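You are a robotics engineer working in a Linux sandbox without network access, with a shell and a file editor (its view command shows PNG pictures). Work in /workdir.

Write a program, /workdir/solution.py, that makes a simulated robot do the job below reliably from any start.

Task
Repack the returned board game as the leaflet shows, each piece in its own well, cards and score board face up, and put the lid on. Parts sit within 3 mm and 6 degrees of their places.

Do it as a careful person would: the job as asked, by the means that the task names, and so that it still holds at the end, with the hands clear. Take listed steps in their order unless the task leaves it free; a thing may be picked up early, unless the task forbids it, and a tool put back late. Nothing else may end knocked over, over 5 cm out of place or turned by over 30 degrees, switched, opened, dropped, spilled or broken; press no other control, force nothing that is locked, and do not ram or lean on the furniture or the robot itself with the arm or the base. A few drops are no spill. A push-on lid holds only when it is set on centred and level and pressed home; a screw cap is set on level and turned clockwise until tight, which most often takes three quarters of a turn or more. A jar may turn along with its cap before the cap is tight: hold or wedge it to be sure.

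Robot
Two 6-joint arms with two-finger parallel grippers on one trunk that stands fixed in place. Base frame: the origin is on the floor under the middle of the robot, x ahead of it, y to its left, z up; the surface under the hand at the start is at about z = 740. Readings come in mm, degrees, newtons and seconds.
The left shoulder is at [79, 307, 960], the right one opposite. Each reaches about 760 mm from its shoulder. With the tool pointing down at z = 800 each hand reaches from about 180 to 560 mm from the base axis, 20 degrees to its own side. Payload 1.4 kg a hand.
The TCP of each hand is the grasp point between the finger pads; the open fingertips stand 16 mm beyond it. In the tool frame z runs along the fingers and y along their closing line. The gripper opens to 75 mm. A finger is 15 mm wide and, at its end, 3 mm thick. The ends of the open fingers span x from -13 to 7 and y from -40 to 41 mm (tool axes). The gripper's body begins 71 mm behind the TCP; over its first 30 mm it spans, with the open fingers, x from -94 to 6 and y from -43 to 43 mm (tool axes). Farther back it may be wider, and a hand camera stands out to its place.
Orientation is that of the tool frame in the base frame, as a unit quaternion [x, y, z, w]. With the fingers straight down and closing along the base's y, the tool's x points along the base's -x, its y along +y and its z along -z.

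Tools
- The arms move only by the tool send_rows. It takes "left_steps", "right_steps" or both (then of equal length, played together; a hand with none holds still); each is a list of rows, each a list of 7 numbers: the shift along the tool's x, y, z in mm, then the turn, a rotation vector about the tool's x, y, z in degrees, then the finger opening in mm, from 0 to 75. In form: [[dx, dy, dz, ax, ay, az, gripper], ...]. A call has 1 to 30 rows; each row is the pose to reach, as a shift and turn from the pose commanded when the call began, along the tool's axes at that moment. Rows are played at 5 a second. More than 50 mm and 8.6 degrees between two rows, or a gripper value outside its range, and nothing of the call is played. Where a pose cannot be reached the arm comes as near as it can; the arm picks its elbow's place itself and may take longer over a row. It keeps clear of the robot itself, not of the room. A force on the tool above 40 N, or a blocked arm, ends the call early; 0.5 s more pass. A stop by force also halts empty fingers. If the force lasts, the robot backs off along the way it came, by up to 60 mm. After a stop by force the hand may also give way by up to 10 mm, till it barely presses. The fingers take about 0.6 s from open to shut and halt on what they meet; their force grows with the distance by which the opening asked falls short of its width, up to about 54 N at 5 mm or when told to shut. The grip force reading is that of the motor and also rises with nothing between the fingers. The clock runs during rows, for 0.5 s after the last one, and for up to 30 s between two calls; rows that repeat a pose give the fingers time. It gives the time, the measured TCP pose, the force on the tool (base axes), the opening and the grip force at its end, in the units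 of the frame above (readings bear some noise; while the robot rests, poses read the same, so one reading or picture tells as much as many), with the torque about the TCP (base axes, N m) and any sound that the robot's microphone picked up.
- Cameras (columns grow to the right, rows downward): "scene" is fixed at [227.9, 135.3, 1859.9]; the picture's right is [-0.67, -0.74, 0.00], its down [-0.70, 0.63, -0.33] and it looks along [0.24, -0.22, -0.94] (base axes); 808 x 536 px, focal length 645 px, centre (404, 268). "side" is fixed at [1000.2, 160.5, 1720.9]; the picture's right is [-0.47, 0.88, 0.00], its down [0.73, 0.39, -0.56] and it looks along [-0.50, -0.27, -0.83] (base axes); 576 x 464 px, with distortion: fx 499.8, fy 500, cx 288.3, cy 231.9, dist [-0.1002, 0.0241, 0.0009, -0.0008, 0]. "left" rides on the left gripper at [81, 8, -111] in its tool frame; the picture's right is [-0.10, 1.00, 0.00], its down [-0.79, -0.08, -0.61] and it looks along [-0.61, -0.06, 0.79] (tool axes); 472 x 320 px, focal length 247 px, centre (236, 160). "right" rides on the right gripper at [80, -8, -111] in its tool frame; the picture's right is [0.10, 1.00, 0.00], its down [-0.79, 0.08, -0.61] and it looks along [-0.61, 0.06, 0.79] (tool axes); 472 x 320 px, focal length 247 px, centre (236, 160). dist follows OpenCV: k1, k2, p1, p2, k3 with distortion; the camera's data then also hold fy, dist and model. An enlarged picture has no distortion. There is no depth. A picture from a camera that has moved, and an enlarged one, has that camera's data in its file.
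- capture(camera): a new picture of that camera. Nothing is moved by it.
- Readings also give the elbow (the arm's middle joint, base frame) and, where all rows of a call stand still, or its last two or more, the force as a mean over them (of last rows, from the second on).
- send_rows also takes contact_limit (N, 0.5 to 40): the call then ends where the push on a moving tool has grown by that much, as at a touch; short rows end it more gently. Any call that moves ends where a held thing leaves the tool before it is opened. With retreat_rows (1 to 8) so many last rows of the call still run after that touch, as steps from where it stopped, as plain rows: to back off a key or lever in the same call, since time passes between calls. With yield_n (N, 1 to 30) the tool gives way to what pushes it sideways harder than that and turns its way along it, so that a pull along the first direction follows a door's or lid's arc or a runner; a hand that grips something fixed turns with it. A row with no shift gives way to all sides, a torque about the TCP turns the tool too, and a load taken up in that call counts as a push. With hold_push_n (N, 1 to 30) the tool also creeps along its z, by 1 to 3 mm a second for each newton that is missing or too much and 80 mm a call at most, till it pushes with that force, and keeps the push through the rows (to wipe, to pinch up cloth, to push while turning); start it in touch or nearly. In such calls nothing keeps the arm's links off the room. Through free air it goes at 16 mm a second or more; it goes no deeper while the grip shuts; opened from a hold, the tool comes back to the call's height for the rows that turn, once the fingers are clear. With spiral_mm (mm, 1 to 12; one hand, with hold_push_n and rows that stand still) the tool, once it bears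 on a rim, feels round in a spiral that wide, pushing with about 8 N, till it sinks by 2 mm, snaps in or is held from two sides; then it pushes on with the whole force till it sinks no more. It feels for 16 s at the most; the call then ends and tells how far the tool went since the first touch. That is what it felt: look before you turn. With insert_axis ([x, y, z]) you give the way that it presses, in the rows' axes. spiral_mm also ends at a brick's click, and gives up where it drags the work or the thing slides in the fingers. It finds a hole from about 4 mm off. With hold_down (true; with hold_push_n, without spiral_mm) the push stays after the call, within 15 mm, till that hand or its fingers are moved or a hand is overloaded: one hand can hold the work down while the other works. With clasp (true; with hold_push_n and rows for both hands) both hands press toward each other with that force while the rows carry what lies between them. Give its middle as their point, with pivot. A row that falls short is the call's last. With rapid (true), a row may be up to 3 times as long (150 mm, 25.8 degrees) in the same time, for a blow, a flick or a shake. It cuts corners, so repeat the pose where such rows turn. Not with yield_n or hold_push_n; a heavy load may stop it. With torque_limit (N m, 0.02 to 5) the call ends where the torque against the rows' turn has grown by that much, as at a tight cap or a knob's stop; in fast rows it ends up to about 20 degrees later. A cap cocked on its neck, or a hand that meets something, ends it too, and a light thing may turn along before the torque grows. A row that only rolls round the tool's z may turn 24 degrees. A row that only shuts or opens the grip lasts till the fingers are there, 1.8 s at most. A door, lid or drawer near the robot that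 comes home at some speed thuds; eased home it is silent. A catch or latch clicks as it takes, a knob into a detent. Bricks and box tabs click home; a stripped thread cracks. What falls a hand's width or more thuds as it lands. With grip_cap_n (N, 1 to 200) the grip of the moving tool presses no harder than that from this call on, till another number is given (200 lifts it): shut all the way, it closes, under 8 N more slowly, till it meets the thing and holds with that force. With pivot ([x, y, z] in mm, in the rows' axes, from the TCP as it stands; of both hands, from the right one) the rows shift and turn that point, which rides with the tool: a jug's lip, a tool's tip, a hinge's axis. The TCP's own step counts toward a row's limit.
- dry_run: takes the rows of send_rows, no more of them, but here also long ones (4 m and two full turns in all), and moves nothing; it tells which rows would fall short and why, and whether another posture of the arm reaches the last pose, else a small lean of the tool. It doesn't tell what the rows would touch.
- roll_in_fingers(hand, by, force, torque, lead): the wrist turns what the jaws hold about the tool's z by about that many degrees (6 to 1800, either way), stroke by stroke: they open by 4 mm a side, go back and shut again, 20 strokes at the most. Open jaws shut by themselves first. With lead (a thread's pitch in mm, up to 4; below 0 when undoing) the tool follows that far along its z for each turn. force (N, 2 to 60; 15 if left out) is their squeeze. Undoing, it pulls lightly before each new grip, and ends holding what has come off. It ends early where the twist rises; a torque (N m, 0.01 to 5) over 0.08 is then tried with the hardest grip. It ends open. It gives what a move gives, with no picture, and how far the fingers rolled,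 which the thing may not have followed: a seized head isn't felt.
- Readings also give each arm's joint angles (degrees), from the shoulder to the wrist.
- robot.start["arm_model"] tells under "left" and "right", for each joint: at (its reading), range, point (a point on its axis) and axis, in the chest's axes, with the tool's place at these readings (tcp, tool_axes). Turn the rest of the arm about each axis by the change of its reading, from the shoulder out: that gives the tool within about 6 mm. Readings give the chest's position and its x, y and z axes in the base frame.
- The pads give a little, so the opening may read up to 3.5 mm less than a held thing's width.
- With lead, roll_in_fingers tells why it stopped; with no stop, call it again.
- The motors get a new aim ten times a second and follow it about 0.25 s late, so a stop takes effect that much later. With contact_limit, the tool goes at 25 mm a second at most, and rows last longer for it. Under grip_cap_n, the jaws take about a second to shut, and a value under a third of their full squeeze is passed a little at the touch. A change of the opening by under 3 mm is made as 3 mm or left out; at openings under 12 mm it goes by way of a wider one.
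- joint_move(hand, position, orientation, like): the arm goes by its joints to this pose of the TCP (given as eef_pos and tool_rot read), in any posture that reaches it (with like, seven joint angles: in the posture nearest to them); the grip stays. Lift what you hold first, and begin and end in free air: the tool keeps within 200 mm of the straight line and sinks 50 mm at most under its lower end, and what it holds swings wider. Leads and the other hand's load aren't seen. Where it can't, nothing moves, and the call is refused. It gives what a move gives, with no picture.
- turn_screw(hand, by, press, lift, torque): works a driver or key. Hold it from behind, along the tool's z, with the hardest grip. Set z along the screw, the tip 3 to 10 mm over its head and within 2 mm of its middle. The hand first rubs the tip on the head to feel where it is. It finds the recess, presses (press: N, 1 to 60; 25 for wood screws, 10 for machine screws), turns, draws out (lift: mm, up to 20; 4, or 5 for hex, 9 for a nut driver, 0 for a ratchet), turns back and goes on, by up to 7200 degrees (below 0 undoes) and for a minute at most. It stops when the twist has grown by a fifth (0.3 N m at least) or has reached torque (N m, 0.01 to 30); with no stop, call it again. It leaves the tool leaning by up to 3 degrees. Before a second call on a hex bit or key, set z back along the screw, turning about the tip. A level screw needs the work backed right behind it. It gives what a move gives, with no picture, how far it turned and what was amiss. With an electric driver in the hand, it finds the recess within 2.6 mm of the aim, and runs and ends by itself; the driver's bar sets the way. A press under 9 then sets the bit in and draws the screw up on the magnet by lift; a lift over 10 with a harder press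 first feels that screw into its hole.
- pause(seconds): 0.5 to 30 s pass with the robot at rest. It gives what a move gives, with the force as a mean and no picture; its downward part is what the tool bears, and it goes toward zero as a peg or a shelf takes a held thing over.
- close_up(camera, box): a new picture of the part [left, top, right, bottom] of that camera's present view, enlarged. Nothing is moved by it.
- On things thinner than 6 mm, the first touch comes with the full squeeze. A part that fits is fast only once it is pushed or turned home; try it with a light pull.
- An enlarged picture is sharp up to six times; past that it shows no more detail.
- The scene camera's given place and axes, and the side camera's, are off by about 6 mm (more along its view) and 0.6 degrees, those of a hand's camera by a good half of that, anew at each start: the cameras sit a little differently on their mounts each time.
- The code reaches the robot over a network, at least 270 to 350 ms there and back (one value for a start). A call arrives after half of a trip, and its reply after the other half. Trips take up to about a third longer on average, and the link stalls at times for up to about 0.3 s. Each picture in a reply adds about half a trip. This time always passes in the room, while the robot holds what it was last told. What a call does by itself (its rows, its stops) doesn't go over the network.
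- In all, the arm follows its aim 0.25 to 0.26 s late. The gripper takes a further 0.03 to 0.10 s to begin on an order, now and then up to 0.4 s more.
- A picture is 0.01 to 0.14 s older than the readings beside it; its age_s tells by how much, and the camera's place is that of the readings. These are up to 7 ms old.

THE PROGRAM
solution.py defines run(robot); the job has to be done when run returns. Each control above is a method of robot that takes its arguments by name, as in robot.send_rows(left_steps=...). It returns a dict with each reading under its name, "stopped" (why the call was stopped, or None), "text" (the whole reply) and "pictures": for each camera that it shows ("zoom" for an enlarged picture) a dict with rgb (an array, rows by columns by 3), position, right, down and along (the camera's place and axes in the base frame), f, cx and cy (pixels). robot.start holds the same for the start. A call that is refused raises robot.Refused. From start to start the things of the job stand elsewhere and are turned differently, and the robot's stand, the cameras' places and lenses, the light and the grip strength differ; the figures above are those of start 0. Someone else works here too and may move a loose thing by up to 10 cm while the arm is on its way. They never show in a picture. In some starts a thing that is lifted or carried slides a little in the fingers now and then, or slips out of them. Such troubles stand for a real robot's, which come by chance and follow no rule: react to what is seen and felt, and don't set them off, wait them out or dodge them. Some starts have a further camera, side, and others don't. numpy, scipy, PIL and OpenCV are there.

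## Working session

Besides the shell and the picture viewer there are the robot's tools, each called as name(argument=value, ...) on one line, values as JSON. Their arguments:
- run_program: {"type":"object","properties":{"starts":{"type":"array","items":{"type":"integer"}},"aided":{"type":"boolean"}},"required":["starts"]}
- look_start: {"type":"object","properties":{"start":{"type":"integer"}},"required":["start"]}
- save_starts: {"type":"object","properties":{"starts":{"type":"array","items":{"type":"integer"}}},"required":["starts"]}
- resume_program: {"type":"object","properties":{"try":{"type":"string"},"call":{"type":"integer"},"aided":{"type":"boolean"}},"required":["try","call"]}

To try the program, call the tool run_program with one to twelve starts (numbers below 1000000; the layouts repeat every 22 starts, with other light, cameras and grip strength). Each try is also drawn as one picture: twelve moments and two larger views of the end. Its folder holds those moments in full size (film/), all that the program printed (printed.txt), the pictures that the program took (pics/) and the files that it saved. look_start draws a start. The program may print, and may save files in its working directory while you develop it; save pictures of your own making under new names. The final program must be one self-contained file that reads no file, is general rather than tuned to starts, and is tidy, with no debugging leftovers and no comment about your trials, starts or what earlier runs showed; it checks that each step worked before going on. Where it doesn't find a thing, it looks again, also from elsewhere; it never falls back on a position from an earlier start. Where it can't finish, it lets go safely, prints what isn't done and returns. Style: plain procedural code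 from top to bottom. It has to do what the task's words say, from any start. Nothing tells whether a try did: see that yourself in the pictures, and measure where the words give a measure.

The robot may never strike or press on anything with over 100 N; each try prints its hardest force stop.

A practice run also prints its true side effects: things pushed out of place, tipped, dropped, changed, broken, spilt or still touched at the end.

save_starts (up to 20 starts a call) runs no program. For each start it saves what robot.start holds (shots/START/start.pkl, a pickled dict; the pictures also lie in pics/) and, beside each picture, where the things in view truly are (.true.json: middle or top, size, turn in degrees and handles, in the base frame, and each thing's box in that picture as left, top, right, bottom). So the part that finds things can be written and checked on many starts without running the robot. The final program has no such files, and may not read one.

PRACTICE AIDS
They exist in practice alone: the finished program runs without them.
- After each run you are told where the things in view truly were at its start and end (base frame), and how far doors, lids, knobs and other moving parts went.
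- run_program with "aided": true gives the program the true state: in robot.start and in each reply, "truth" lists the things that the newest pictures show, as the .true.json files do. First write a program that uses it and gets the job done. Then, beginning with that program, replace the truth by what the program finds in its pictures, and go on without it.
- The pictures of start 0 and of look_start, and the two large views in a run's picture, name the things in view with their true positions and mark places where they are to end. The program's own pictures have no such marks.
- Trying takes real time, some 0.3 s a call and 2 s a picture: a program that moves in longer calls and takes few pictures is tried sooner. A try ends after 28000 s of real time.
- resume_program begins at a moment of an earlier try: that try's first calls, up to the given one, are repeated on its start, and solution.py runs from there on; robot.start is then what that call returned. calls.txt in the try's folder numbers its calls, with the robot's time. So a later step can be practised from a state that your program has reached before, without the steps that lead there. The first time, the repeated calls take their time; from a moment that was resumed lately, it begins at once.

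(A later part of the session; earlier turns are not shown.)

```bash
cd /workdir; cat src/p0_head.py src/p1_arm.py; sed -n 1,140p src/p2_things.py
```

```text
"""Repack a board game as its leaflet shows and put the lid on.

The program finds the things in the pictures, measures how far the arms and
cameras lie from their readings, pulls the box within reach of both hands, sets
each piece into its well under the eye of the hand camera, and lifts the lid on
between both hands. Every step is checked, and is done again if it went wrong.

Lengths are in mm and angles in radians. Poses are 4x4 matrices.
"""
from contextlib import suppress
from itertools import islice, product
from types import SimpleNamespace as Record

import cv2
import numpy as np
from numpy.linalg import inv, norm
from scipy.linalg import block_diag
from scipy.spatial.transform import Rotation

DEG = np.pi / 180
TABLE = 740.0
HANDS = {"left": 1, "right": -1}
X, Y, Z = 0, 1, 2


class Trouble(Exception):
    """A step did not work out: look again and start it afresh."""


class Slid(Trouble):
    """A piece has slid in the fingers: the step has to be planned anew."""


# ---------------------------------------------------------------- geometry

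def shift(x=0.0, y=0.0, z=0.0):
    pose = np.eye(4)
    pose[:3, 3] = x, y, z
    return pose


def turn(axis, angle):
    """The pose, or stack of poses, that turns about an axis."""
    angle = np.asarray(angle, float)
    pose = np.tile(np.eye(4), angle.shape + (1, 1))
    i, j = (axis + 1) % 3, (axis + 2) % 3
    pose[..., i, i] = pose[..., j, j] = np.cos(angle)
    pose[..., j, i] = np.sin(angle)
    pose[..., i, j] = -np.sin(angle)
    return pose


def on_table(x, y, yaw=0.0):
    return shift(x, y, TABLE) @ turn(Z, yaw)


def raised(pose, height):
    return shift(z=height) @ pose


def carry(pose, points):
    """Points of a frame, as seen from outside it."""
    return np.asarray(points, float) @ np.swapaxes(pose[..., :3, :3], -1, -2) + pose[..., None, :3, 3]


def as_step(pose):
    """A pose as six numbers: its shift and its rotation vector."""
    return np.r_[pose[:3, 3], Rotation.from_matrix(pose[:3, :3]).as_rotvec()]


def as_pose(step):
    pose = shift(*step[:3])
    pose[:3, :3] = Rotation.from_rotvec(step[3:]).as_matrix()
    return pose


def adjoint(pose):
    """Carries a small step from inside a frame to outside it."""
    axes = pose[:3, :3]
    return np.block([[axes, np.cross(pose[:3, 3], axes.T).T], [np.zeros((3, 3)), axes]])


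def between(start, end, mm, degrees):
    """Poses on the straight way from start (left out) to end, in steps no longer than given."""
    step = as_step(inv(start) @ end)
    count = int(max(1, np.ceil(norm(step[:3]) / mm), np.ceil(norm(step[3:]) / (degrees * DEG))))
    return [start @ as_pose(step * k / count) for k in range(1, count + 1)]


def yaw_of(pose):
    return np.arctan2(-pose[0, 1], pose[1, 1])


def wrapped(angle):
    return (angle + np.pi) % (2 * np.pi) - np.pi


def ramp(value, zero, one):
    return np.clip((value - zero) / (one - zero), 0, 1)


def around(count, span=2 * np.pi):
    return np.arange(count) * span / count


# ---------------------------------------------------------------- the arms

DOWN = np.diag([-1.0, 1, -1, 1])
UPPER_ARM, FOREARM, FOREARM_RISE, WRIST_LINK = 264.0, 245.0, 60.0, 74.0
WRIST_TO_TCP = np.array([-44.0, 0, -166.3])
JOINT_AXES = (Z, Y, Y, Y, X, Z)
JOINT_LOW = np.array([-148, -88, 10, -88, 2, -118]) * DEG
JOINT_HIGH = np.array([173, 118, 175, 88, 178, 118]) * DEG
EASY_MARGIN = np.array([20, 15, 20, 15, 20, 20])
PARKED = np.array([-80, -5, 100, 85, 90, 0]) * DEG
WAITING = np.array([-25, 15, 108, 57, 90, 0]) * DEG
LINK_MASSES = ((1, (0, 0, 132), 1.24), (2, (120, 0, 55), 0.85), (3, (0, 0, -50), 0.46),
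               (4, (0, 0, -20), 0.35), (5, (-5, 0, -70), 0.65))

# A finger in slices across the tool's z: z, least x, and thickness.
FINGER = np.array([(16, -4.5, 2.9), (0, -18.5, 5.4), (-12, -25.6, 7.4), (-39, -60, 17), (-52, -94, 23), (-70, -94, 23)])
FINGER_FRONT = 6.5
PAD = np.array([0.0, 0, 10])


def shoulder(hand):
    return np.array([60.0, 300 * HANDS[hand], 960])


def joint_signs(hand):
    return np.array([-HANDS[hand], 1, 1, 1, HANDS[hand], HANDS[hand]])


def link_poses(hand, joints):
    """The frames of the six joints and, last, of the tool."""
    angles = (joints - np.array([0, 0, 90, 90, 90, 0]) * DEG) * joint_signs(hand)
    links = (shoulder(hand), (20, 0, 0), (0, 0, UPPER_ARM), (FOREARM, 0, FOREARM_RISE), (0, 0, -WRIST_LINK), (0, 0, 0))
    poses = [np.eye(4)]
    for link, axis, angle in zip(links, JOINT_AXES, angles):
        poses.append(poses[-1] @ shift(*link) @ turn(axis, angle))
    return poses[1:] + [poses[-1] @ shift(*WRIST_TO_TCP) @ DOWN]


def tool_at(hand, joints):
    return link_poses(hand, joints)[-1]


def joints_for(hand, tool):
    """The joint angles for a tool pose or a stack of them; nan where the arm is too short."""
    flange = tool @ DOWN
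    wrist = tool[..., :3, 3] - flange[..., :3, :3] @ WRIST_TO_TCP - shoulder(hand)
    bearing = np.arctan2(wrist[..., 1], wrist[..., 0])
    local = turn(Z, -bearing) @ flange
    pitch = np.arctan2(local[..., 0, 2], local[..., 2, 2])
    lean = np.arcsin(np.clip(-local[..., 1, 2], -1, 1))
    roll = np.arctan2(local[..., 1, 0], local[..., 1, 1])
    out = np.hypot(wrist[..., 0], wrist[..., 1]) - 20 + WRIST_LINK * np.sin(pitch)
    up = wrist[..., 2] + WRIST_LINK * np.cos(pitch)
    forearm = np.hypot(FOREARM, FOREARM_RISE)
    cosine = (out ** 2 + up ** 2 - UPPER_ARM ** 2 - forearm ** 2) / (2 * UPPER_ARM * forearm)
    bend = np.arccos(np.where(np.abs(cosine) <= 1, cosine, np.nan))
    second = np.arctan2(out, up) - np.arctan2(forearm * np.sin(bend), UPPER_ARM + forearm * np.cos(bend))
    third = bend + np.arctan2(FOREARM_RISE, FOREARM)
    side = HANDS[hand]
    return np.stack([-side * bearing, second, third, pitch + np.pi - second - third,
                     np.pi / 2 + side * lean, side * roll], -1)


def spare_reach(joints):
    """By how much more the arm could stretch."""
    bend = joints[..., 2] - np.arctan2(FOREARM_RISE, FOREARM)
    return (UPPER_ARM + np.hypot(FOREARM, FOREARM_RISE)) * (1 - np.cos(bend / 2))


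def stand_gap(hand, tools):
    """How far tool poses are from those that the robot refuses as too near its own stand."""
    points = carry(tools, [(80, 0, -111), (-44, 0, -166), (-44, 0, -95), (0, 0, 0), (-80, 0, -60)])
    shelf = norm(np.maximum(points[..., ::2] - (182, 869), 0), axis=-1)
    foot = np.hypot(norm(points[..., :2] - shoulder(hand)[:2], axis=-1), np.maximum(points[..., 2] - 988, 0)) - 76
    return (np.minimum(shelf, foot) - (2, 11, 56, 9, 4)).min(-1)


def weight_torques(hand, joints):
    """What the arm's own weight puts on each joint, in N m."""
    poses = link_poses(hand, joints)
    torques = np.zeros(6)
    for link, point, mass in LINK_MASSES:
        middle = carry(poses[link], [point])[0]
        for j in range(link + 1):
            lever, axis = (middle - poses[j][:3, 3]) / 1000, poses[j][:3, JOINT_AXES[j]]
            torques[j] += 9.81 * mass * (axis[1] * lever[0] - axis[0] * lever[1])
    return torques * joint_signs(hand)


def finger_piece(slices, side, opening):
    return np.array([(x, side * (opening / 2 + y), z)
                     for z, back, thick in slices for x in (back, FINGER_FRONT) for y in (0, thick)])


def hand_pieces(opening):
    """The hand as convex pieces, the two fingertips first."""
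    fingers = [finger_piece(slices, side, opening) for slices in (FINGER[:3], FINGER[2:]) for side in (1, -1)]
    return fingers + [block(108, 124, 50) + (-46, 0, -87)]


def hand_points(opening):
    """Balls that cover the hand where it could touch something: rows of x, y, z and radius."""
    heights = np.r_[16:-32:-3.0, -32:-53:-4.0]
    slices = FINGER[[0, 3, 4]]
    back, thick = (np.interp(-heights, -slices[:, 0], slices[:, k]) for k in (1, 2))
    balls = [(x, side * (opening / 2 + y), z, 0) for z, b, t in zip(heights, back, thick)
             for side in (1, -1) for x in (b, FINGER_FRONT) for y in (0, t)]
    balls += [(x, side * (opening / 2 + y), z, 0) for side in (1, -1)
              for x, y, z in ((1, 1, 16), (-76, 0, -46), (-76, 20, -46), (-94, 0, -52), (-94, 23, -52))]
    balls += [(x, y, -80, 10) for x in (-88, -58, -30, 0) for y in (-52, -26, 0, 26, 52)]
    balls += [(80, 0, -113, 16), (50, 0, -122, 12), (20, 0, -130, 12), (-44, 0, -130, 50), (-44, 0, -185, 45)]
    return np.array(balls)


# ---------------------------------------------------------------- the game

BOX_X, BOX_Y, BOX_TOP, WALL = 110.0, 75.0, 48.0, 2.0
INSERT_TOP, FENCE_TOP, WELL_GAP = 22.0, 45.0, 1.2
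LID_SIZE = np.array([226.0, 156, 32])
EVERY_WAY, LYING, UPSIDE_DOWN = turn(Z, around(24)), turn(Y, 90 * DEG), turn(Y, 180 * DEG)
PIP_SPOTS = np.array([(4.14 * i, 4.14 * j, 9) for i in (-1, 0, 1) for j in (-1, 0, 1)])
BETWEEN_PIPS = PIP_SPOTS[[0, 2, 6, 8]] * (0.5, 0.5, 1)


def block(x, y, z, rounding=0.0):
    """The corner points of a block about the origin."""
    corners = np.array([(i, j, k) for i in (-1, 1) for j in (-1, 1) for k in (-1, 1)])
    if not rounding:
        return corners * (x / 2, y / 2, z / 2)
    ways = np.array([(i, j, k) for i in range(3) for j in range(3) for k in range(3)][1:], float)
    ways = np.unique(np.round(ways / norm(ways, axis=1)[:, None], 3), axis=0)
    return (corners[:, None] * (np.array([x, y, z]) / 2 - rounding + rounding * ways)).reshape(-1, 3)


def lathe(profile):
    """The points of a round body, from pairs of radius and height."""
    angles = around(40)
    return np.vstack([np.c_[r * np.cos(angles), r * np.sin(angles), np.full(40, z)] for r, z in profile])


def new_thing(name, size, parts, **more):
    """Parts are convex and make the outline; marks are flat colours, and lines printed frames, on top of them.

    Rests are the ways in which the thing lies on a table, turns the ways in which it looks the same.
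    A grip is the tool's pose in the thing's frame with the width between the pads. The swivel tells by how many
    degrees the thing may tip sideways between the pads.
    """
    size = np.array(size, float)
    thing = Record(name=name, size=size, parts=parts, marks=[], lines=[], solids=[(np.zeros(3), size / 2)],
                   rests=[shift(z=size[2] / 2)], turns=np.eye(4)[None], grips=[], seat=None, rim=INSERT_TOP,
                   die=False, swivel=0.7, found=False, holder=None, packed=False, perched=False, doubted=False,
                   tries=0, failures=0, support=0)
    thing.__dict__.update(more)
    thing.round = len(thing.turns) >= len(EVERY_WAY)
    return thing


def grips(height, widths, tilts=(-20, -10, 0, 10, 20, 32, 42, 49, 54.5, 58.5)):
    """Grips with the pads at a height, for each pair of yaw and width and each tilt."""
    return [(shift(z=height) @ turn(Z, yaw * DEG) @ turn(Y, -tilt * DEG) @ DOWN @ shift(*-PAD), width)
            for yaw, width in widths for tilt in tilts]


def lying_grips(height, width, tilts):
    """Grips on a round thing that lies on its side, with the pads just above its axis."""
    return [(shift(-2.7) @ pose, width) for pose, width in grips(height, [(0, width)], tilts)]


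def new_cards(colour, x):
    return new_thing(colour + " cards", (66, 45, 18), [(block(66, 45, 18, 0.8), colour)], seat=shift(x, 32, 23),
                     lines=[(block(60.2, 39.2, 3.6, 1.8) * (1, 1, 0) + (0, 0, 9), "white")],
                     turns=turn(Z, around(2)), grips=grips(5, [(0, 45), (90, 66)]))


def new_tub():
    parts = [(lathe([(18, 5.6), (18, 11.8), (16.8, 13)]), "yellow"), (lathe([(17, -13), (17.8, -12), (17.8, 5.6)]), "grey")]
    from_below = [(UPSIDE_DOWN @ pose, width) for pose, width in grips(7, [(0, 36)], (0, 30, 55))]
    return new_thing("tub", (36, 36, 26), parts, seat=shift(78, 32, 19), turns=EVERY_WAY,
                     rests=[shift(z=13), raised(LYING, 18), raised(UPSIDE_DOWN, 13)],
                     grips=grips(9.5, [(0, 36)]) + lying_grips(2, 36, (66, 90, 114, 135)) + from_below)


def new_timer():
    caps = [(lathe([(11, 28 * s), (11, 34.3 * s), (10.3, 35 * s)]), "mint") for s in (1, -1)]
    sideways = lying_grips(0, 21, (70, 80, 90, 100, 110, 122, 134, 144))
    return new_thing("timer", (22, 22, 70), caps + [(lathe([(10, -28), (10, 28)]), None)],
                     rests=[shift(z=35), raised(LYING, 11)], seat=shift(62, -17, 21) @ LYING,
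                     turns=np.concatenate([EVERY_WAY, EVERY_WAY @ UPSIDE_DOWN]),
                     grips=grips(0, [(0, 21)], (54, 58)) + grips(20, [(0, 21)]) + sideways)


def pips(spots):
    return [(lathe([(1.62, 0)]) + spot, "white") for spot in spots]


def new_die(name, x):
    return new_thing(name, (18, 18, 18), [(block(18, 18, 18, 1.7), "red")], seat=shift(x, -50, 22),
                     turns=turn(Z, around(4)), grips=grips(6, [(0, 18)]),
                     marks=pips(PIP_SPOTS[::2]), die=True)


def new_pawn(colour, x):
    head = [(7 * np.sin(a), 8.6 - 7.4 * np.cos(a)) for a in np.linspace(0.3, np.pi, 12)]
    profiles = [[(8.8, -16), (9, -12), (8.4, -10.5), (6.4, -7)], [(6.4, -7), (5.1, -3)], [(5.1, -3), (4.4, 4)], head]
    from_below = [(UPSIDE_DOWN @ pose, width) for pose, width in grips(13, [(0, 18)], (-15, 0, 20, 42, 55))]
    return new_thing(colour + " pawn", (18, 18, 32), [(lathe(p), colour) for p in profiles], seat=shift(x, -43, 21),
                     rests=[shift(z=16), raised(turn(Y, 96 * DEG), 7.6)], turns=EVERY_WAY, swivel=9,
                     grips=grips(9, [(0, 14)]) + lying_grips(8.6, 14, (67, 80, 96, 112, 128, 144)) + from_below)


def new_board():
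    stripes = [(block(184, 7, 0) + (0, y, 6), colour)
               for y, colour in ((15, "red"), (5, "yellow"), (-5, "green"), (-15, "blue"))]
    return new_thing("score board", (200, 50, 12), [(block(200, 50, 12, 1.4), "tan")], marks=stripes,
                     lines=[stripes[0], stripes[3]], seat=shift(0, 32, 38), rim=FENCE_TOP, grips=grips(3.5, [(0, 50), (180, 50)]))


def new_lid():
    marks = [(block(226, 84, 0) + (0, 36, 16), "tan"), (block(226, 72, 0) + (0, -42, 16), "teal")]
    return new_thing("lid", LID_SIZE, [(block(*LID_SIZE), "teal"), (block(226, 156, 0) + (0, 0, 16), "tan")], marks=marks,
                     seat=shift(z=BOX_TOP + WALL - LID_SIZE[2] / 2), rim=BOX_TOP)


def box_walls(thickness):
    """The blocks that stand above the insert: the walls, made thick outwards, and the fence of the score board."""
    half, walls = thickness / 2, []
    for s in (1, -1):
        walls += [((s * (BOX_X - WALL + half), 0, BOX_TOP / 2), (half, BOX_Y, BOX_TOP / 2)),
                  ((0, s * (BOX_Y - WALL + half), BOX_TOP / 2), (BOX_X, half, BOX_TOP / 2)),
                  ((s * 104, 32, 34), (3, 31, 12)), ((s * 98, 3.8, 34), (8, 2.6, 12)), ((s * 98, 60.2, 34), (8, 2.6, 12))]
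    return np.array(walls, float)


def new_box():
    """The box's frame lies in the middle of its floor, y towards the wells of the cards."""
    insert = np.array([(0, 0, INSERT_TOP / 2), (BOX_X - WALL, BOX_Y - WALL, INSERT_TOP / 2)])
    shell = block(2 * BOX_X, 2 * BOX_Y, BOX_TOP) + (0, 0, BOX_TOP / 2)
    walls = [(x, s * (BOX_Y - 1), 0) for s in (1, -1) for x in (-60, 0, 60)] + [(s * (BOX_X - 1), -35, 90) for s in (1, -1)]
    pinches = [(shift(x, y) @ pose, width) for x, y, yaw in walls
               for pose, width in grips(38, [(yaw, WALL), (yaw + 180, WALL)], (-15, 0, 15, 30, 45))]
    return new_thing("box", (2 * BOX_X, 2 * BOX_Y, BOX_TOP), [(shell, "teal")], rests=[np.eye(4)], grips=pinches,
                     solids=[insert, *box_walls(WALL)])


def new_pieces():
    """What goes into the box, in the leaflet's order."""
    pawns = [new_pawn(colour, x) for colour, x in (("green", -85), ("red", -54), ("blue", -23), ("yellow", 8))]
    return [new_cards("orange", -64), new_cards("purple", 14), new_tub(), new_timer(),
            new_die("first die", 46), new_die("second die", 82), *pawns, new_board()]


def nearest_turn(thing, pose, like):
    """Of the poses in which a thing looks just as it does at one, that which is turned most like another."""
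    poses = pose @ thing.turns
```

```bash
cd /workdir; cat src/p3_belief.py; cat src/p6_search.py
```

```text
# ---------------------------------------------------------------- what is known
# One Kalman filter holds the errors of the arms and the cameras and the poses of the things.

OFFSET_SPREAD = np.array([1, 1, 1, 3, 3, 3]) * DEG
SAG = np.array([0, 0.07, 0.07, 0.7, 0.7, 0.3]) * DEG
LASH = np.array([0.15, 0.06, 0.03, 0.05, 0.09, 0.05]) * DEG
PLAY_SPREAD = np.array([0.11, 0.08, 0.08, 0.13, 0.13, 0.13]) * DEG


def spread(mm, degrees):
    return np.r_[np.broadcast_to(mm, 3), np.broadcast_to(degrees, 3) * DEG]


def flat_spread(mm, degrees):
    """The doubt about a thing that lies on the table."""
    return spread((mm, mm, 0.2), (0.1, 0.1, degrees))


def add_unknown(w, name, value, doubt):
    w.value[name], w.index[name] = value, slice(len(w.cov), len(w.cov) + 6)
    w.cov = block_diag(w.cov, np.diag(doubt ** 2))


def picture_pose(picture):
    pose = shift(*picture["position"])
    axes = np.stack([picture["right"], picture["down"], picture["along"]], 1)
    pose[:3, :3] = Rotation.from_matrix(axes).as_matrix()
    return pose


def read_pose(reply, hand):
    pose = shift(*reply[hand + "_eef_pos"])
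    pose[:3, :3] = Rotation.from_quat(reply[hand + "_tool_rot"]).as_matrix()
    return pose


def new_world(robot):
    w = Record(robot=robot, value={}, index={}, cov=np.zeros((0, 0)), arms={}, tints={}, box=new_box(),
               lid=new_lid(), pieces=new_pieces(), leaflet=None, overview=None, work_yaw=None,
               calibrated=False, clasped=False)
    w.things = [w.box, w.lid] + w.pieces
    w.box.edges, w.box.kinds = box_edges(w.pieces)
    w.box.marks = [(block(2 * (BOX_X - WALL), 2 * (BOX_Y - WALL), 0) + (0, 0, INSERT_TOP), "grey")]
    pictures = robot.start["pictures"]
    for hand in HANDS:
        pose = read_pose(robot.start, hand)
        mount = inv(pose) @ picture_pose(pictures[hand])
        w.arms[hand] = Record(command=pose, joints=joints_for(hand, pose), mount=mount, opening=75.0,
                              width=robot.start[hand + "_gripper_width"], lead=np.zeros(6), extra=np.zeros(6),
                              parked=False)
        add_unknown(w, hand + " offset", np.zeros(6), OFFSET_SPREAD)
        add_unknown(w, hand + " sag", SAG.copy(), 0.6 * SAG + 1e-6)
        add_unknown(w, hand + " lash", LASH.copy(), np.full(6, 0.06 * DEG))
        add_unknown(w, hand + " base", shift(*shoulder(hand)), spread(4, 0.5))
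        add_unknown(w, hand + " play", np.zeros(6), PLAY_SPREAD)
        add_unknown(w, hand + " bend", np.zeros(6), np.zeros(6))
        add_unknown(w, hand, mount, spread(4, 0.4))
    add_unknown(w, "scene", picture_pose(pictures["scene"]), spread((5, 5, 8), 0.6))
    for thing in w.things:
        add_unknown(w, thing.name, np.eye(4), np.ones(6))
    w.first_cov = w.cov.copy()
    return w


def note_joints(w, hand, joints):
    """Takes in a new reading; the more a joint has turned, the less is known of its play."""
    arm, at = w.arms[hand], w.index[hand + " play"]
    keep = 0.97 * np.exp(-np.abs(joints - arm.joints) / (0.8 * DEG))
    arm.lead = np.clip(arm.lead + (joints - arm.joints) / (0.2 * DEG), -1, 1)
    arm.joints = joints
    w.value[hand + " play"] *= keep
    w.cov[at] *= keep[:, None]
    w.cov[:, at] *= keep
    w.cov[at, at] += np.diag((1 - keep ** 2) * PLAY_SPREAD ** 2)


def joint_error(w, hand, joints):
    return w.value[hand + " offset"] + w.value[hand + " sag"] * weight_torques(hand, joints)


def tool_belief(w, hand):
    """The tool's true pose, and how it changes with the unknowns."""
    read, lead = w.arms[hand].joints, w.arms[hand].lead
    loose = w.value[hand + " play"] + w.value[hand + " bend"] - w.value[hand + " lash"] * lead
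    poses = link_poses(hand, read + joint_error(w, hand, read) + loose)
    by_joint = np.stack([adjoint(inv(poses[-1]) @ pose)[:, 3 + axis] for pose, axis in zip(poses, JOINT_AXES)], 1)
    by_joint *= joint_signs(hand)
    slope = np.zeros((6, len(w.cov)))
    for name in (" offset", " play", " bend"):
        slope[:, w.index[hand + name]] = by_joint
    slope[:, w.index[hand + " sag"]] = by_joint * weight_torques(hand, read)
    slope[:, w.index[hand + " lash"]] = -by_joint * lead
    from_base = shift(*-shoulder(hand)) @ poses[-1]
    slope[:, w.index[hand + " base"]] = adjoint(inv(from_base))
    return w.value[hand + " base"] @ from_base, slope


def belief(w, name, holder):
    """The pose of a camera or thing, which may ride on a hand, and how it changes with the unknowns."""
    base, slope = tool_belief(w, holder) if holder else (np.eye(4), np.zeros((6, len(w.cov))))
    if name is None:
        return base, slope
    slope = adjoint(inv(w.value[name])) @ slope
    slope[:, w.index[name]] += np.eye(6)
    return base @ w.value[name], slope


def tool_pose(w, hand):
    return tool_belief(w, hand)[0]


def camera_belief(w, camera):
    return belief(w, camera, camera if camera in HANDS else None)


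def pose_of(w, thing):
    return belief(w, thing.name, thing.holder)[0] if thing.holder else w.value[thing.name]


def loosen(w, thing, doubt):
    """Adds doubt about a thing's pose: along the base's axes, or about the pads along the axes of its holder."""
    pose, at = w.value[thing.name], w.index[thing.name]
    inward = adjoint(inv(pose) @ shift(*(PAD if thing.holder else pose[:3, 3])))
    inward[5] *= 0.01 if thing.round else 1
    w.cov[at, at] += inward @ np.diag(doubt ** 2) @ inward.T


def forget(w, name, doubt=np.zeros(6)):
    at = w.index[name]
    w.cov[at] = w.cov[:, at] = 0
    w.cov[at, at] = np.diag(doubt ** 2)


def suppose(w, thing, pose, doubt, holder=None):
    """Forgets what was known of a thing and takes it to be at a pose."""
    forget(w, thing.name)
    w.value[thing.name] = inv(tool_pose(w, holder)) @ pose if holder else pose.copy()
    thing.found, thing.holder = True, holder
    loosen(w, thing, doubt)


def learn(w, slope, prior, step, information):
    """Takes in a fitted step of a relative pose, with the information that the picture gave on it."""
    weight = inv(prior)
    gain = w.cov @ slope.T
    change = gain @ weight @ step
    w.cov -= gain @ (weight - weight @ inv(information + weight) @ weight) @ gain.T
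    w.cov = (w.cov + w.cov.T) / 2
    for name, at in w.index.items():
        value = w.value[name]
        w.value[name] = value + change[at] if value.ndim == 1 else value @ as_pose(change[at])


# ---------------------------------------------------------------- finding the things

WORK_MIDDLE, WORK_HALF = np.array([505.0, 0]), np.array([350.0, 640])
TILTS = [turn(Z, way) @ turn(Y, tilt * DEG) @ turn(Z, -way) for tilt, count in ((0, 1), (18, 6), (36, 9)) for way in around(count)]
LOOKOUTS = (("left", 560, 280), ("left", 330, 330), ("right", 600, -330), ("right", 330, -300),
            ("left", 420, 20), ("right", 640, -20), ("left", 700, 420))


def lying_ways(thing, rest, place, fineness, coarsest=15 * DEG):
    """Poses of a thing at rest at a place, turned every way that makes a difference."""
    upright = abs(rest[2, 2]) > 0.99
    if upright and thing.round:
        return on_table(*place[:2]) @ rest[None]
    span = 2 * np.pi / (len(thing.turns) if upright else len(thing.turns) // len(EVERY_WAY))
    step = min(fineness / thing.size.max(), coarsest)
    return on_table(*place[:2]) @ turn(Z, around(int(span / step), span)) @ rest


def is_taken(w, place):
    """Whether a thing that has been found already stands at a place."""
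    return any(gaps(np.r_[place[:2], pose[2, 3]], (pose, half)) < 4
               for pose, half in solids_of(w, [thing for thing in w.things if not thing.holder]))


def best_match(w, view, thing, rest, near, reach):
    """The score and the pose of a thing at rest within reach of a pose."""
    if thing.size.max() > 100:
        poses = shift(*near[:3, 3]) @ turn(Z, np.arange(-8, 9, 2) * DEG) @ shift(*-near[:3, 3]) @ near
    else:
        poses = lying_ways(thing, rest, near[:3, 3], 6)
    return match(w, view, thing, poses, reach)[0]


def tipping(thing, pose, other):
    """The least angle by which a thing has to be tipped from one pose to lie as in another."""
    return np.arccos(np.clip(((pose @ thing.turns)[:, 2, :3] @ other[2, :3]).max(), -1, 1))


def rest_of(thing, pose):
    """The way of lying on the table that is most like a pose."""
    return min(thing.rests, key=lambda rest: tipping(thing, pose, rest))


def is_on_mat(thing, pose):
    rest = rest_of(thing, pose)
    return pose[2, 3] < TABLE + rest[2, 3] + 4 and tipping(thing, pose, rest) < 8 * DEG


def is_in_box(w, pose):
    return w.box.found and gaps(pose[:3, 3], (pose_of(w, w.box), w.box.size / 2 + (0, 0, 50))) < 0


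def best_start(w, view, thing, starts, doubt, reach):
    """Takes a thing to be at that one of several poses from which most of its edges fit, and gives that fit's share."""
    results = []
    for start in starts:
        suppose(w, thing, start, doubt, thing.holder)
        share = fit(w, view, thing, reach=reach, need=np.inf, surprise=3)
        results.append((thing.support * share ** 0.3, share, start))
    _, share, start = max(results, key=lambda result: result[0])
    suppose(w, thing, start, doubt, thing.holder)
    return share


def settle_on(w, view, thing, matches):
    """Takes a thing to lie at that one of some matched poses where its edges fit best, unless that is doubtful."""
    score = max(score for score, _ in matches)
    starts = [pose for other, pose in matches if other > score - 0.15]
    best_start(w, view, thing, starts[0] @ turn(Z, around(2)) if thing is w.box else starts, flat_spread(6, 3), 5)
    pose, large = pose_of(w, thing), thing.size.max() > 100
    suppose(w, thing, pose, flat_spread(20, 10))
    if fit(w, view, thing, reach=4 if large else 2.5, need=0.4) < (0.4 if large else 0.5):
        suppose(w, thing, pose, flat_spread(5, 4))
        thing.found = large or score > 0.75


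def search(w, view, wanted):
    """Looks for things all over a picture, and takes a closer look at each likely place."""
    hints = [(score, thing, rest, pose) for thing in wanted for rest in thing.rests
             for score, pose in match(w, view, thing, lying_ways(thing, rest, WORK_MIDDLE, 20), WORK_HALF, from_above=True)
             if score > 0.25]
    hints.sort(key=lambda hint: -hint[0] - hint[1].size.max() / 500)
    tried = []
    for _, thing, _, pose in hints:
        place = pose[:3, 3]
        if thing.found or is_taken(w, place) or any(thing is other and norm(place - at) < 12 for other, at in tried):
            continue
        large = thing.size.max() > 100
        rivals = {other.name: (other, near) for _, other, _, near in hints[::-1]
                  if not other.found and norm(near[:2, 3] - place[:2]) < 12 and (other.size.max() > 100) == large}
        tried += [(other, place) for other, _ in rivals.values()]
        close = take_close_view(w, view.camera, carry(pose, block(*thing.size)), 34)
        results = [(other, [best_match(w, close, other, rest, near, 14 if large else 24) for rest in other.rests])
                   for other, near in reversed(rivals.values())]
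        winner, matches = max(results, key=lambda result: max(score for score, _ in result[1]))
        dbg("search", view.camera, thing.name, place, "->", winner.name, [(o.name, [round(s, 2) for s, _ in m]) for o, m in results])  #DBG
        matches = [(score, pose) for score, pose in matches if score > (0.4 if large else 0.56) and not is_taken(w, pose[:3, 3])]
        if matches:
            settle_on(w, close, winner, matches)


def table_colours(w, points):
    """The colours that the last overview shows at points of the table, and whether it shows them."""
    pixels = project(w.overview, carry(inv(w.value["scene"]), np.c_[points, np.full(len(points), TABLE)]))
    return sample(w.overview, pixels[None])[0], in_sight(w.overview, pixels, [], 1)


def find_leaflet(w):
    """Marks off the leaflet's stand: the large pale patch at the far side of the table."""
    grid = np.stack(np.meshgrid(np.arange(620, 900, 5.0), np.arange(-560, 560, 5.0), indexing="ij"), -1)
    rgb, seen = table_colours(w, grid.reshape(-1, 2))
    paper = (likeness(w.overview, rgb, "grey") > 0.5) & seen
    for pose, half in solids_of(w, w.things):
        paper &= gaps(np.c_[grid.reshape(-1, 2), np.full(len(rgb), pose[2, 3])], (pose, half)) > 8
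    paper = cv2.morphologyEx(paper.reshape(grid.shape[:2]).astype(np.uint8), cv2.MORPH_OPEN, np.ones((2, 2), np.uint8))
    count, labels, stats, _ = cv2.connectedComponentsWithStats(paper)
    w.leaflet = shift(870, 0, TABLE + 150), np.array([150.0, 400, 150])
    if count > 1 and stats[1:, cv2.CC_STAT_AREA].max() > 300:
        sheet = labels == 1 + stats[1:, cv2.CC_STAT_AREA].argmax()
        front = grid[sheet.argmax(0), np.arange(sheet.shape[1])][sheet.any(0)]
        slants = np.tan(np.arange(-25, 26) * DEG)
        slant = slants[np.argmin([np.mean(x - x.min()) for x in front[:, 0] - slants[:, None] * front[:, 1]])]
        axes = turn(Z, -np.arctan(slant))
        local = front @ axes[:2, :2]
        edge = np.percentile(local[:, 0], 20)
        low, high = local[local[:, 0] < edge + 40, 1].min(), local[local[:, 0] < edge + 40, 1].max()
        w.leaflet = axes @ shift(edge + 146, (low + high) / 2, TABLE + 150), np.array([150, (high - low) / 2 + 8, 150])


def still_there(w, thing):
    """Whether a thing lies where it did; a closer look decides where the overview shows the colour of the mat."""
    pose, view = pose_of(w, thing), w.overview
    outline = project(view, carry(inv(w.value["scene"]) @ pose, thing.parts[0][0]))
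    outline = outline[hull(outline)[0]]
    inside = np.vstack([outline.mean(0) + share * (outline - outline.mean(0)) for share in (0.3, 0.55, 0.8)])
    clear = in_sight(view, inside, hand_outlines(w, view), 4)
    mat = (likeness(view, sample(view, inside[None]), "mat") * clear).mean()
    dbg("  there", thing.name, round(float(mat), 2)) if mat > (0.25 if thing.size.max() > 100 else 0.45) else None  #DBG
    if mat < (0.25 if thing.size.max() > 100 else 0.45):
        return True
    return fit(w, view_of(w, "scene", thing, 20), thing, reach=5, need=0.5) >= 0.5


def survey(w):
    """Parks the arms, checks that the loose things are where they were, and looks for those that are not."""
    for hand in HANDS:
        park(w, hand)
    w.overview = take_view(w, "scene")
    loose = [thing for thing in w.things if not thing.packed and not thing.holder]
    for thing in loose:
        thing.found = thing.found and still_there(w, thing)
        if thing.die and not thing.found:
            thing.lines = []
    search(w, w.overview, [thing for thing in loose if not thing.found and not thing.doubted])
    follow_box(w)
    if w.leaflet is None:
        find_leaflet(w)
    if not w.calibrated and w.box.found:
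        calibrate(w)
    for piece in w.pieces:
        if w.box.found and not piece.found and pose_of(w, piece)[2, 3] > 0:
            search_near(w, piece, pose_of(w, piece)[:2, 3])
    for hand, x, y in LOOKOUTS:
        if all(thing.found for thing in loose):
            break
        park(w, other_hand(hand))
        if go_and_see(w, hand, np.array([x, y, TABLE]), (400, 460)):
            search(w, take_view(w, hand), [thing for thing in loose if not thing.found])
    for piece in w.pieces:
        piece.doubted = False
        for base in (w.box, w.lid, w.pieces[-1]):
            if w.box.found and base.found and not base.packed and not piece.found:
                search_near(w, piece, pose_of(w, base)[:2, 3])


def other_hand(hand):
    return "left" if hand == "right" else "right"


def follow_box(w):
    """Keeps the packed pieces with the box."""
    for piece in w.pieces:
        if piece.packed:
            suppose(w, piece, nearest_turn(piece, pose_of(w, w.box) @ piece.seat, pose_of(w, piece)), spread(1, 2))


def perches(piece, seat):
    """Poses in the box in which one side of a long piece rests on the rim of its well."""
    low, high = extent(piece, seat)
    poses = []
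    for quarter, length in enumerate(np.tile((high - low)[:2], 2)):
        if length > 40:
            foot = shift(*seat[:2, 3], low[2]) @ turn(Z, quarter * 90 * DEG) @ shift(-length / 2)
            poses.append(foot @ shift(2.5) @ turn(Y, -np.arcsin((piece.rim - low[2]) / length)) @ inv(foot) @ seat)
    return poses


def is_seated(w, camera, piece):
    """Looks whether a piece lies in its well; one that is seen to rest on the rim counts as found there.

    A die on its edge has much the same outline as one that lies flat, so its pips must show too.
    """
    seat = nearest_turn(piece, piece.seat, inv(pose_of(w, w.box)) @ pose_of(w, piece))
    view = take_close_view(w, camera, carry(pose_of(w, w.box) @ seat, block(*piece.size)), 14)
    fit(w, view, w.box, need=0.5, surprise=5)

    def share_at(pose, need=np.inf):
        suppose(w, piece, pose_of(w, w.box) @ pose, spread((1, 1, 0.7), (1, 1, 2)))
        return fit(w, view, piece, reach=3, need=need)

    # From above the two look much alike, so what was seen before has the benefit of the doubt.
    favour = -0.1 if piece.perched else 0.2
    start = max([seat] + perches(piece, seat), key=lambda pose: share_at(pose) + favour * (pose is seat))
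    share, piece.perched = share_at(start, 0.6), start is not seat
    piece.packed = share >= 0.6 and is_in_well(w, piece) and (not piece.die or read_pips(w, view, piece))
    piece.found = piece.packed or (piece.perched and share >= 0.6)
    dbg("SEAT", piece.name, piece.packed, round(share, 2), (inv(pose_of(w, w.box)) @ pose_of(w, piece) - seat)[:3, 3], "PERCH" * piece.perched)  #DBG
    return piece.packed


def is_in_well(w, piece):
    pose = inv(pose_of(w, w.box)) @ pose_of(w, piece)
    level = tipping(piece, pose, piece.seat) < min(5 * DEG, 5.6 / piece.size.max())
    return level and (np.abs(pose - piece.seat)[:3, 3] < (3, 3, 2)).all()


def look_from_new_side(w, point, sides):
    """Takes a hand's camera to see a point from another side than those in the list, and gives that hand."""
    options = []
    for hand in HANDS:
        tools, costs = viewpoints(w, hand, point, (200, 250, 330))
        eyes = (tools @ w.value[hand])[:, :3, 3]
        costs = costs + norm(eyes - point, axis=1) / 100 + w.arms[hand].parked + 3 * bool(held_by(w, hand))
        costs += sum(4 * ramp(norm(eyes - side, axis=1), 140, 40) for side in sides)
        options += [(cost, hand, tool, eye) for cost, tool, eye in zip(costs, tools, eyes)]
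    if not options:
        return None
    _, hand, tool, eye = cheapest(*options)
    sides.append(eye)
    take_over(w, hand)
    travel(w, hand, tool, 3)
    return hand


def is_explained(w, view, piece, pose):
    """Whether another piece shows a piece's colour where that would be in a picture."""
    to_camera = inv(camera_belief(w, view.camera)[0])
    pixel, own = project(view, (to_camera @ pose)[None, :3, 3]), piece.parts[0][1].replace("mint", "green")
    return any(outside(pixel, project(view, carry(to_camera @ pose_of(w, other), points)))[0] < 4
               for other in w.pieces if other.found and other is not piece for points, colour in other.parts + other.marks
               if colour and colour.replace("mint", "green") == own)


def search_near(w, piece, place):
    """Looks from close by for a piece that may lie anyhow about a place: in the box, or on another thing."""
    point, sides = np.r_[place, TABLE + INSERT_TOP], []
    by_box = norm(place - pose_of(w, w.box)[:2, 3]) < 150
    for _ in range(3):
        hand = look_from_new_side(w, point, sides)
        if not hand:
            return
        if by_box:
            see(w, hand, w.box)
            if is_seated(w, hand, piece) or piece.found:
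                return
        view = take_view(w, hand)
        hints = [hint for rest in piece.rests for hint in
                 match(w, view, piece, raised(lying_ways(piece, rest, place, 8), INSERT_TOP), 120, ground="any")]
        hints = [hint for hint in hints if hint[0] > 0.3 and not is_explained(w, view, piece, hint[1])]
        if not hints:
            continue
        score, pose = max(hints, key=lambda hint: hint[0])
        view = take_close_view(w, hand, carry(pose, block(*piece.size)), 18)
        level = np.concatenate([lying_ways(piece, rest, (0, 0), 8, 22 * DEG) for rest in piece.rests])
        level[:, :3, 3] = 0
        starts = [match(w, view, piece, shift(*pose[:3, 3]) @ tilt @ level, 14, True, ground="any")[0][1] for tilt in TILTS]
        share = best_start(w, view, piece, starts, spread(14, 12), 3.5)
        dbg("NEAR", piece.name, round(score, 2), round(share, 2), pose_of(w, piece)[:3, 3], pose_of(w, piece)[:3, 2])  #DBG
        if share >= 0.55:
            fit(w, view, piece, reach=3.5)
            hand = look_from_new_side(w, pose_of(w, piece)[:3, 3], sides)
            if hand and by_box:
                see(w, hand, w.box)
            if hand and follow(w, view_of(w, hand, piece, 18), piece):
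                dbg("NEAR", piece.name, pose_of(w, piece)[:3, 3], pose_of(w, piece)[:3, 2])  #DBG
                if not is_in_well(w, piece) or is_seated(w, hand, piece) or piece.found:
                    return
        piece.found = False


# ---------------------------------------------------------------- measuring the robot's own errors

def calibrate(w):
    """Looks at the box from several postures of each arm, and at the fingertips."""
    views = []
    for hand in HANDS:
        middle = pose_of(w, w.box)[:3, 3] + (0, 0, 30)
        tools, cost = viewpoints(w, hand, middle, (270, 330, 400), (-18, 0, 18), 48)
        if not len(tools):
            continue
        joints = true_joints(w, hand, tools) * (2, 1, 1, 1, 1.5, 0.6)
        chosen = [int(np.argmin(cost))]
        while len(chosen) < 6:
            chosen.append(int(np.argmax(norm(joints[:, None] - joints[chosen], axis=2).min(1) - 0.4 * cost)))
        for k in chosen[:1] + sorted(chosen[1:], key=lambda k: joints[k, 5]):
            try:
                travel(w, hand, tools[k], 3)
            except Trouble:
                continue
            view = take_view(w, hand)
            score, start = best_match(w, view, w.box, np.eye(4), pose_of(w, w.box), 45)
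            if score > 0.2 and fit(w, view, w.box, start, 7, 0.6) >= 0.6:
                views.append((view, w.arms[hand].lead))
        park(w, hand)
    if len(views) < 4:
        w.box.found = False
        raise Trouble("the hands do not see the box where it was")
    # The first fits began far from the truth, so the same pictures are weighed once more.
    known = {thing.name: pose_of(w, thing) for thing in w.things if thing.found}
    w.cov = w.first_cov.copy()
    for thing in w.things:
        if thing.found:
            suppose(w, thing, known[thing.name], flat_spread(10, 3))
    for view, lead in views:
        note_joints(w, view.camera, view.joints)
        w.arms[view.camera].lead = lead
        fit(w, view, w.box, reach=5, need=0.6)
    for hand in HANDS:
        note_joints(w, hand, PARKED)
        measure_fingers(w, hand)
    fit(w, view_of(w, "scene", w.box, 20), w.box, reach=6, need=0.6)
    w.calibrated = True


def measure_fingers(w, hand):
    """Finds where the camera sits on the hand, from the fingertips in its pictures."""
    for y in (300, 200, 400):
        travel(w, hand, on_table(330, y * HANDS[hand]) @ shift(z=170) @ DOWN)
        shares = []
        for opening in (70, 30):
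            set_fingers(w, hand, opening, 3)
            pieces = hand_pieces(w.arms[hand].width + 0.2)
            tips = new_thing(None, (40, 40, 40), list(zip(pieces, ("dark", "dark", None, None))), holder=hand)
            view = take_close_view(w, hand, carry(tool_pose(w, hand), np.vstack(pieces[:2])), 8)
            shares.append(fit(w, view, tips, reach=9, need=0.7))
        if min(shares) >= 0.7:
            break
    park(w, hand)
```

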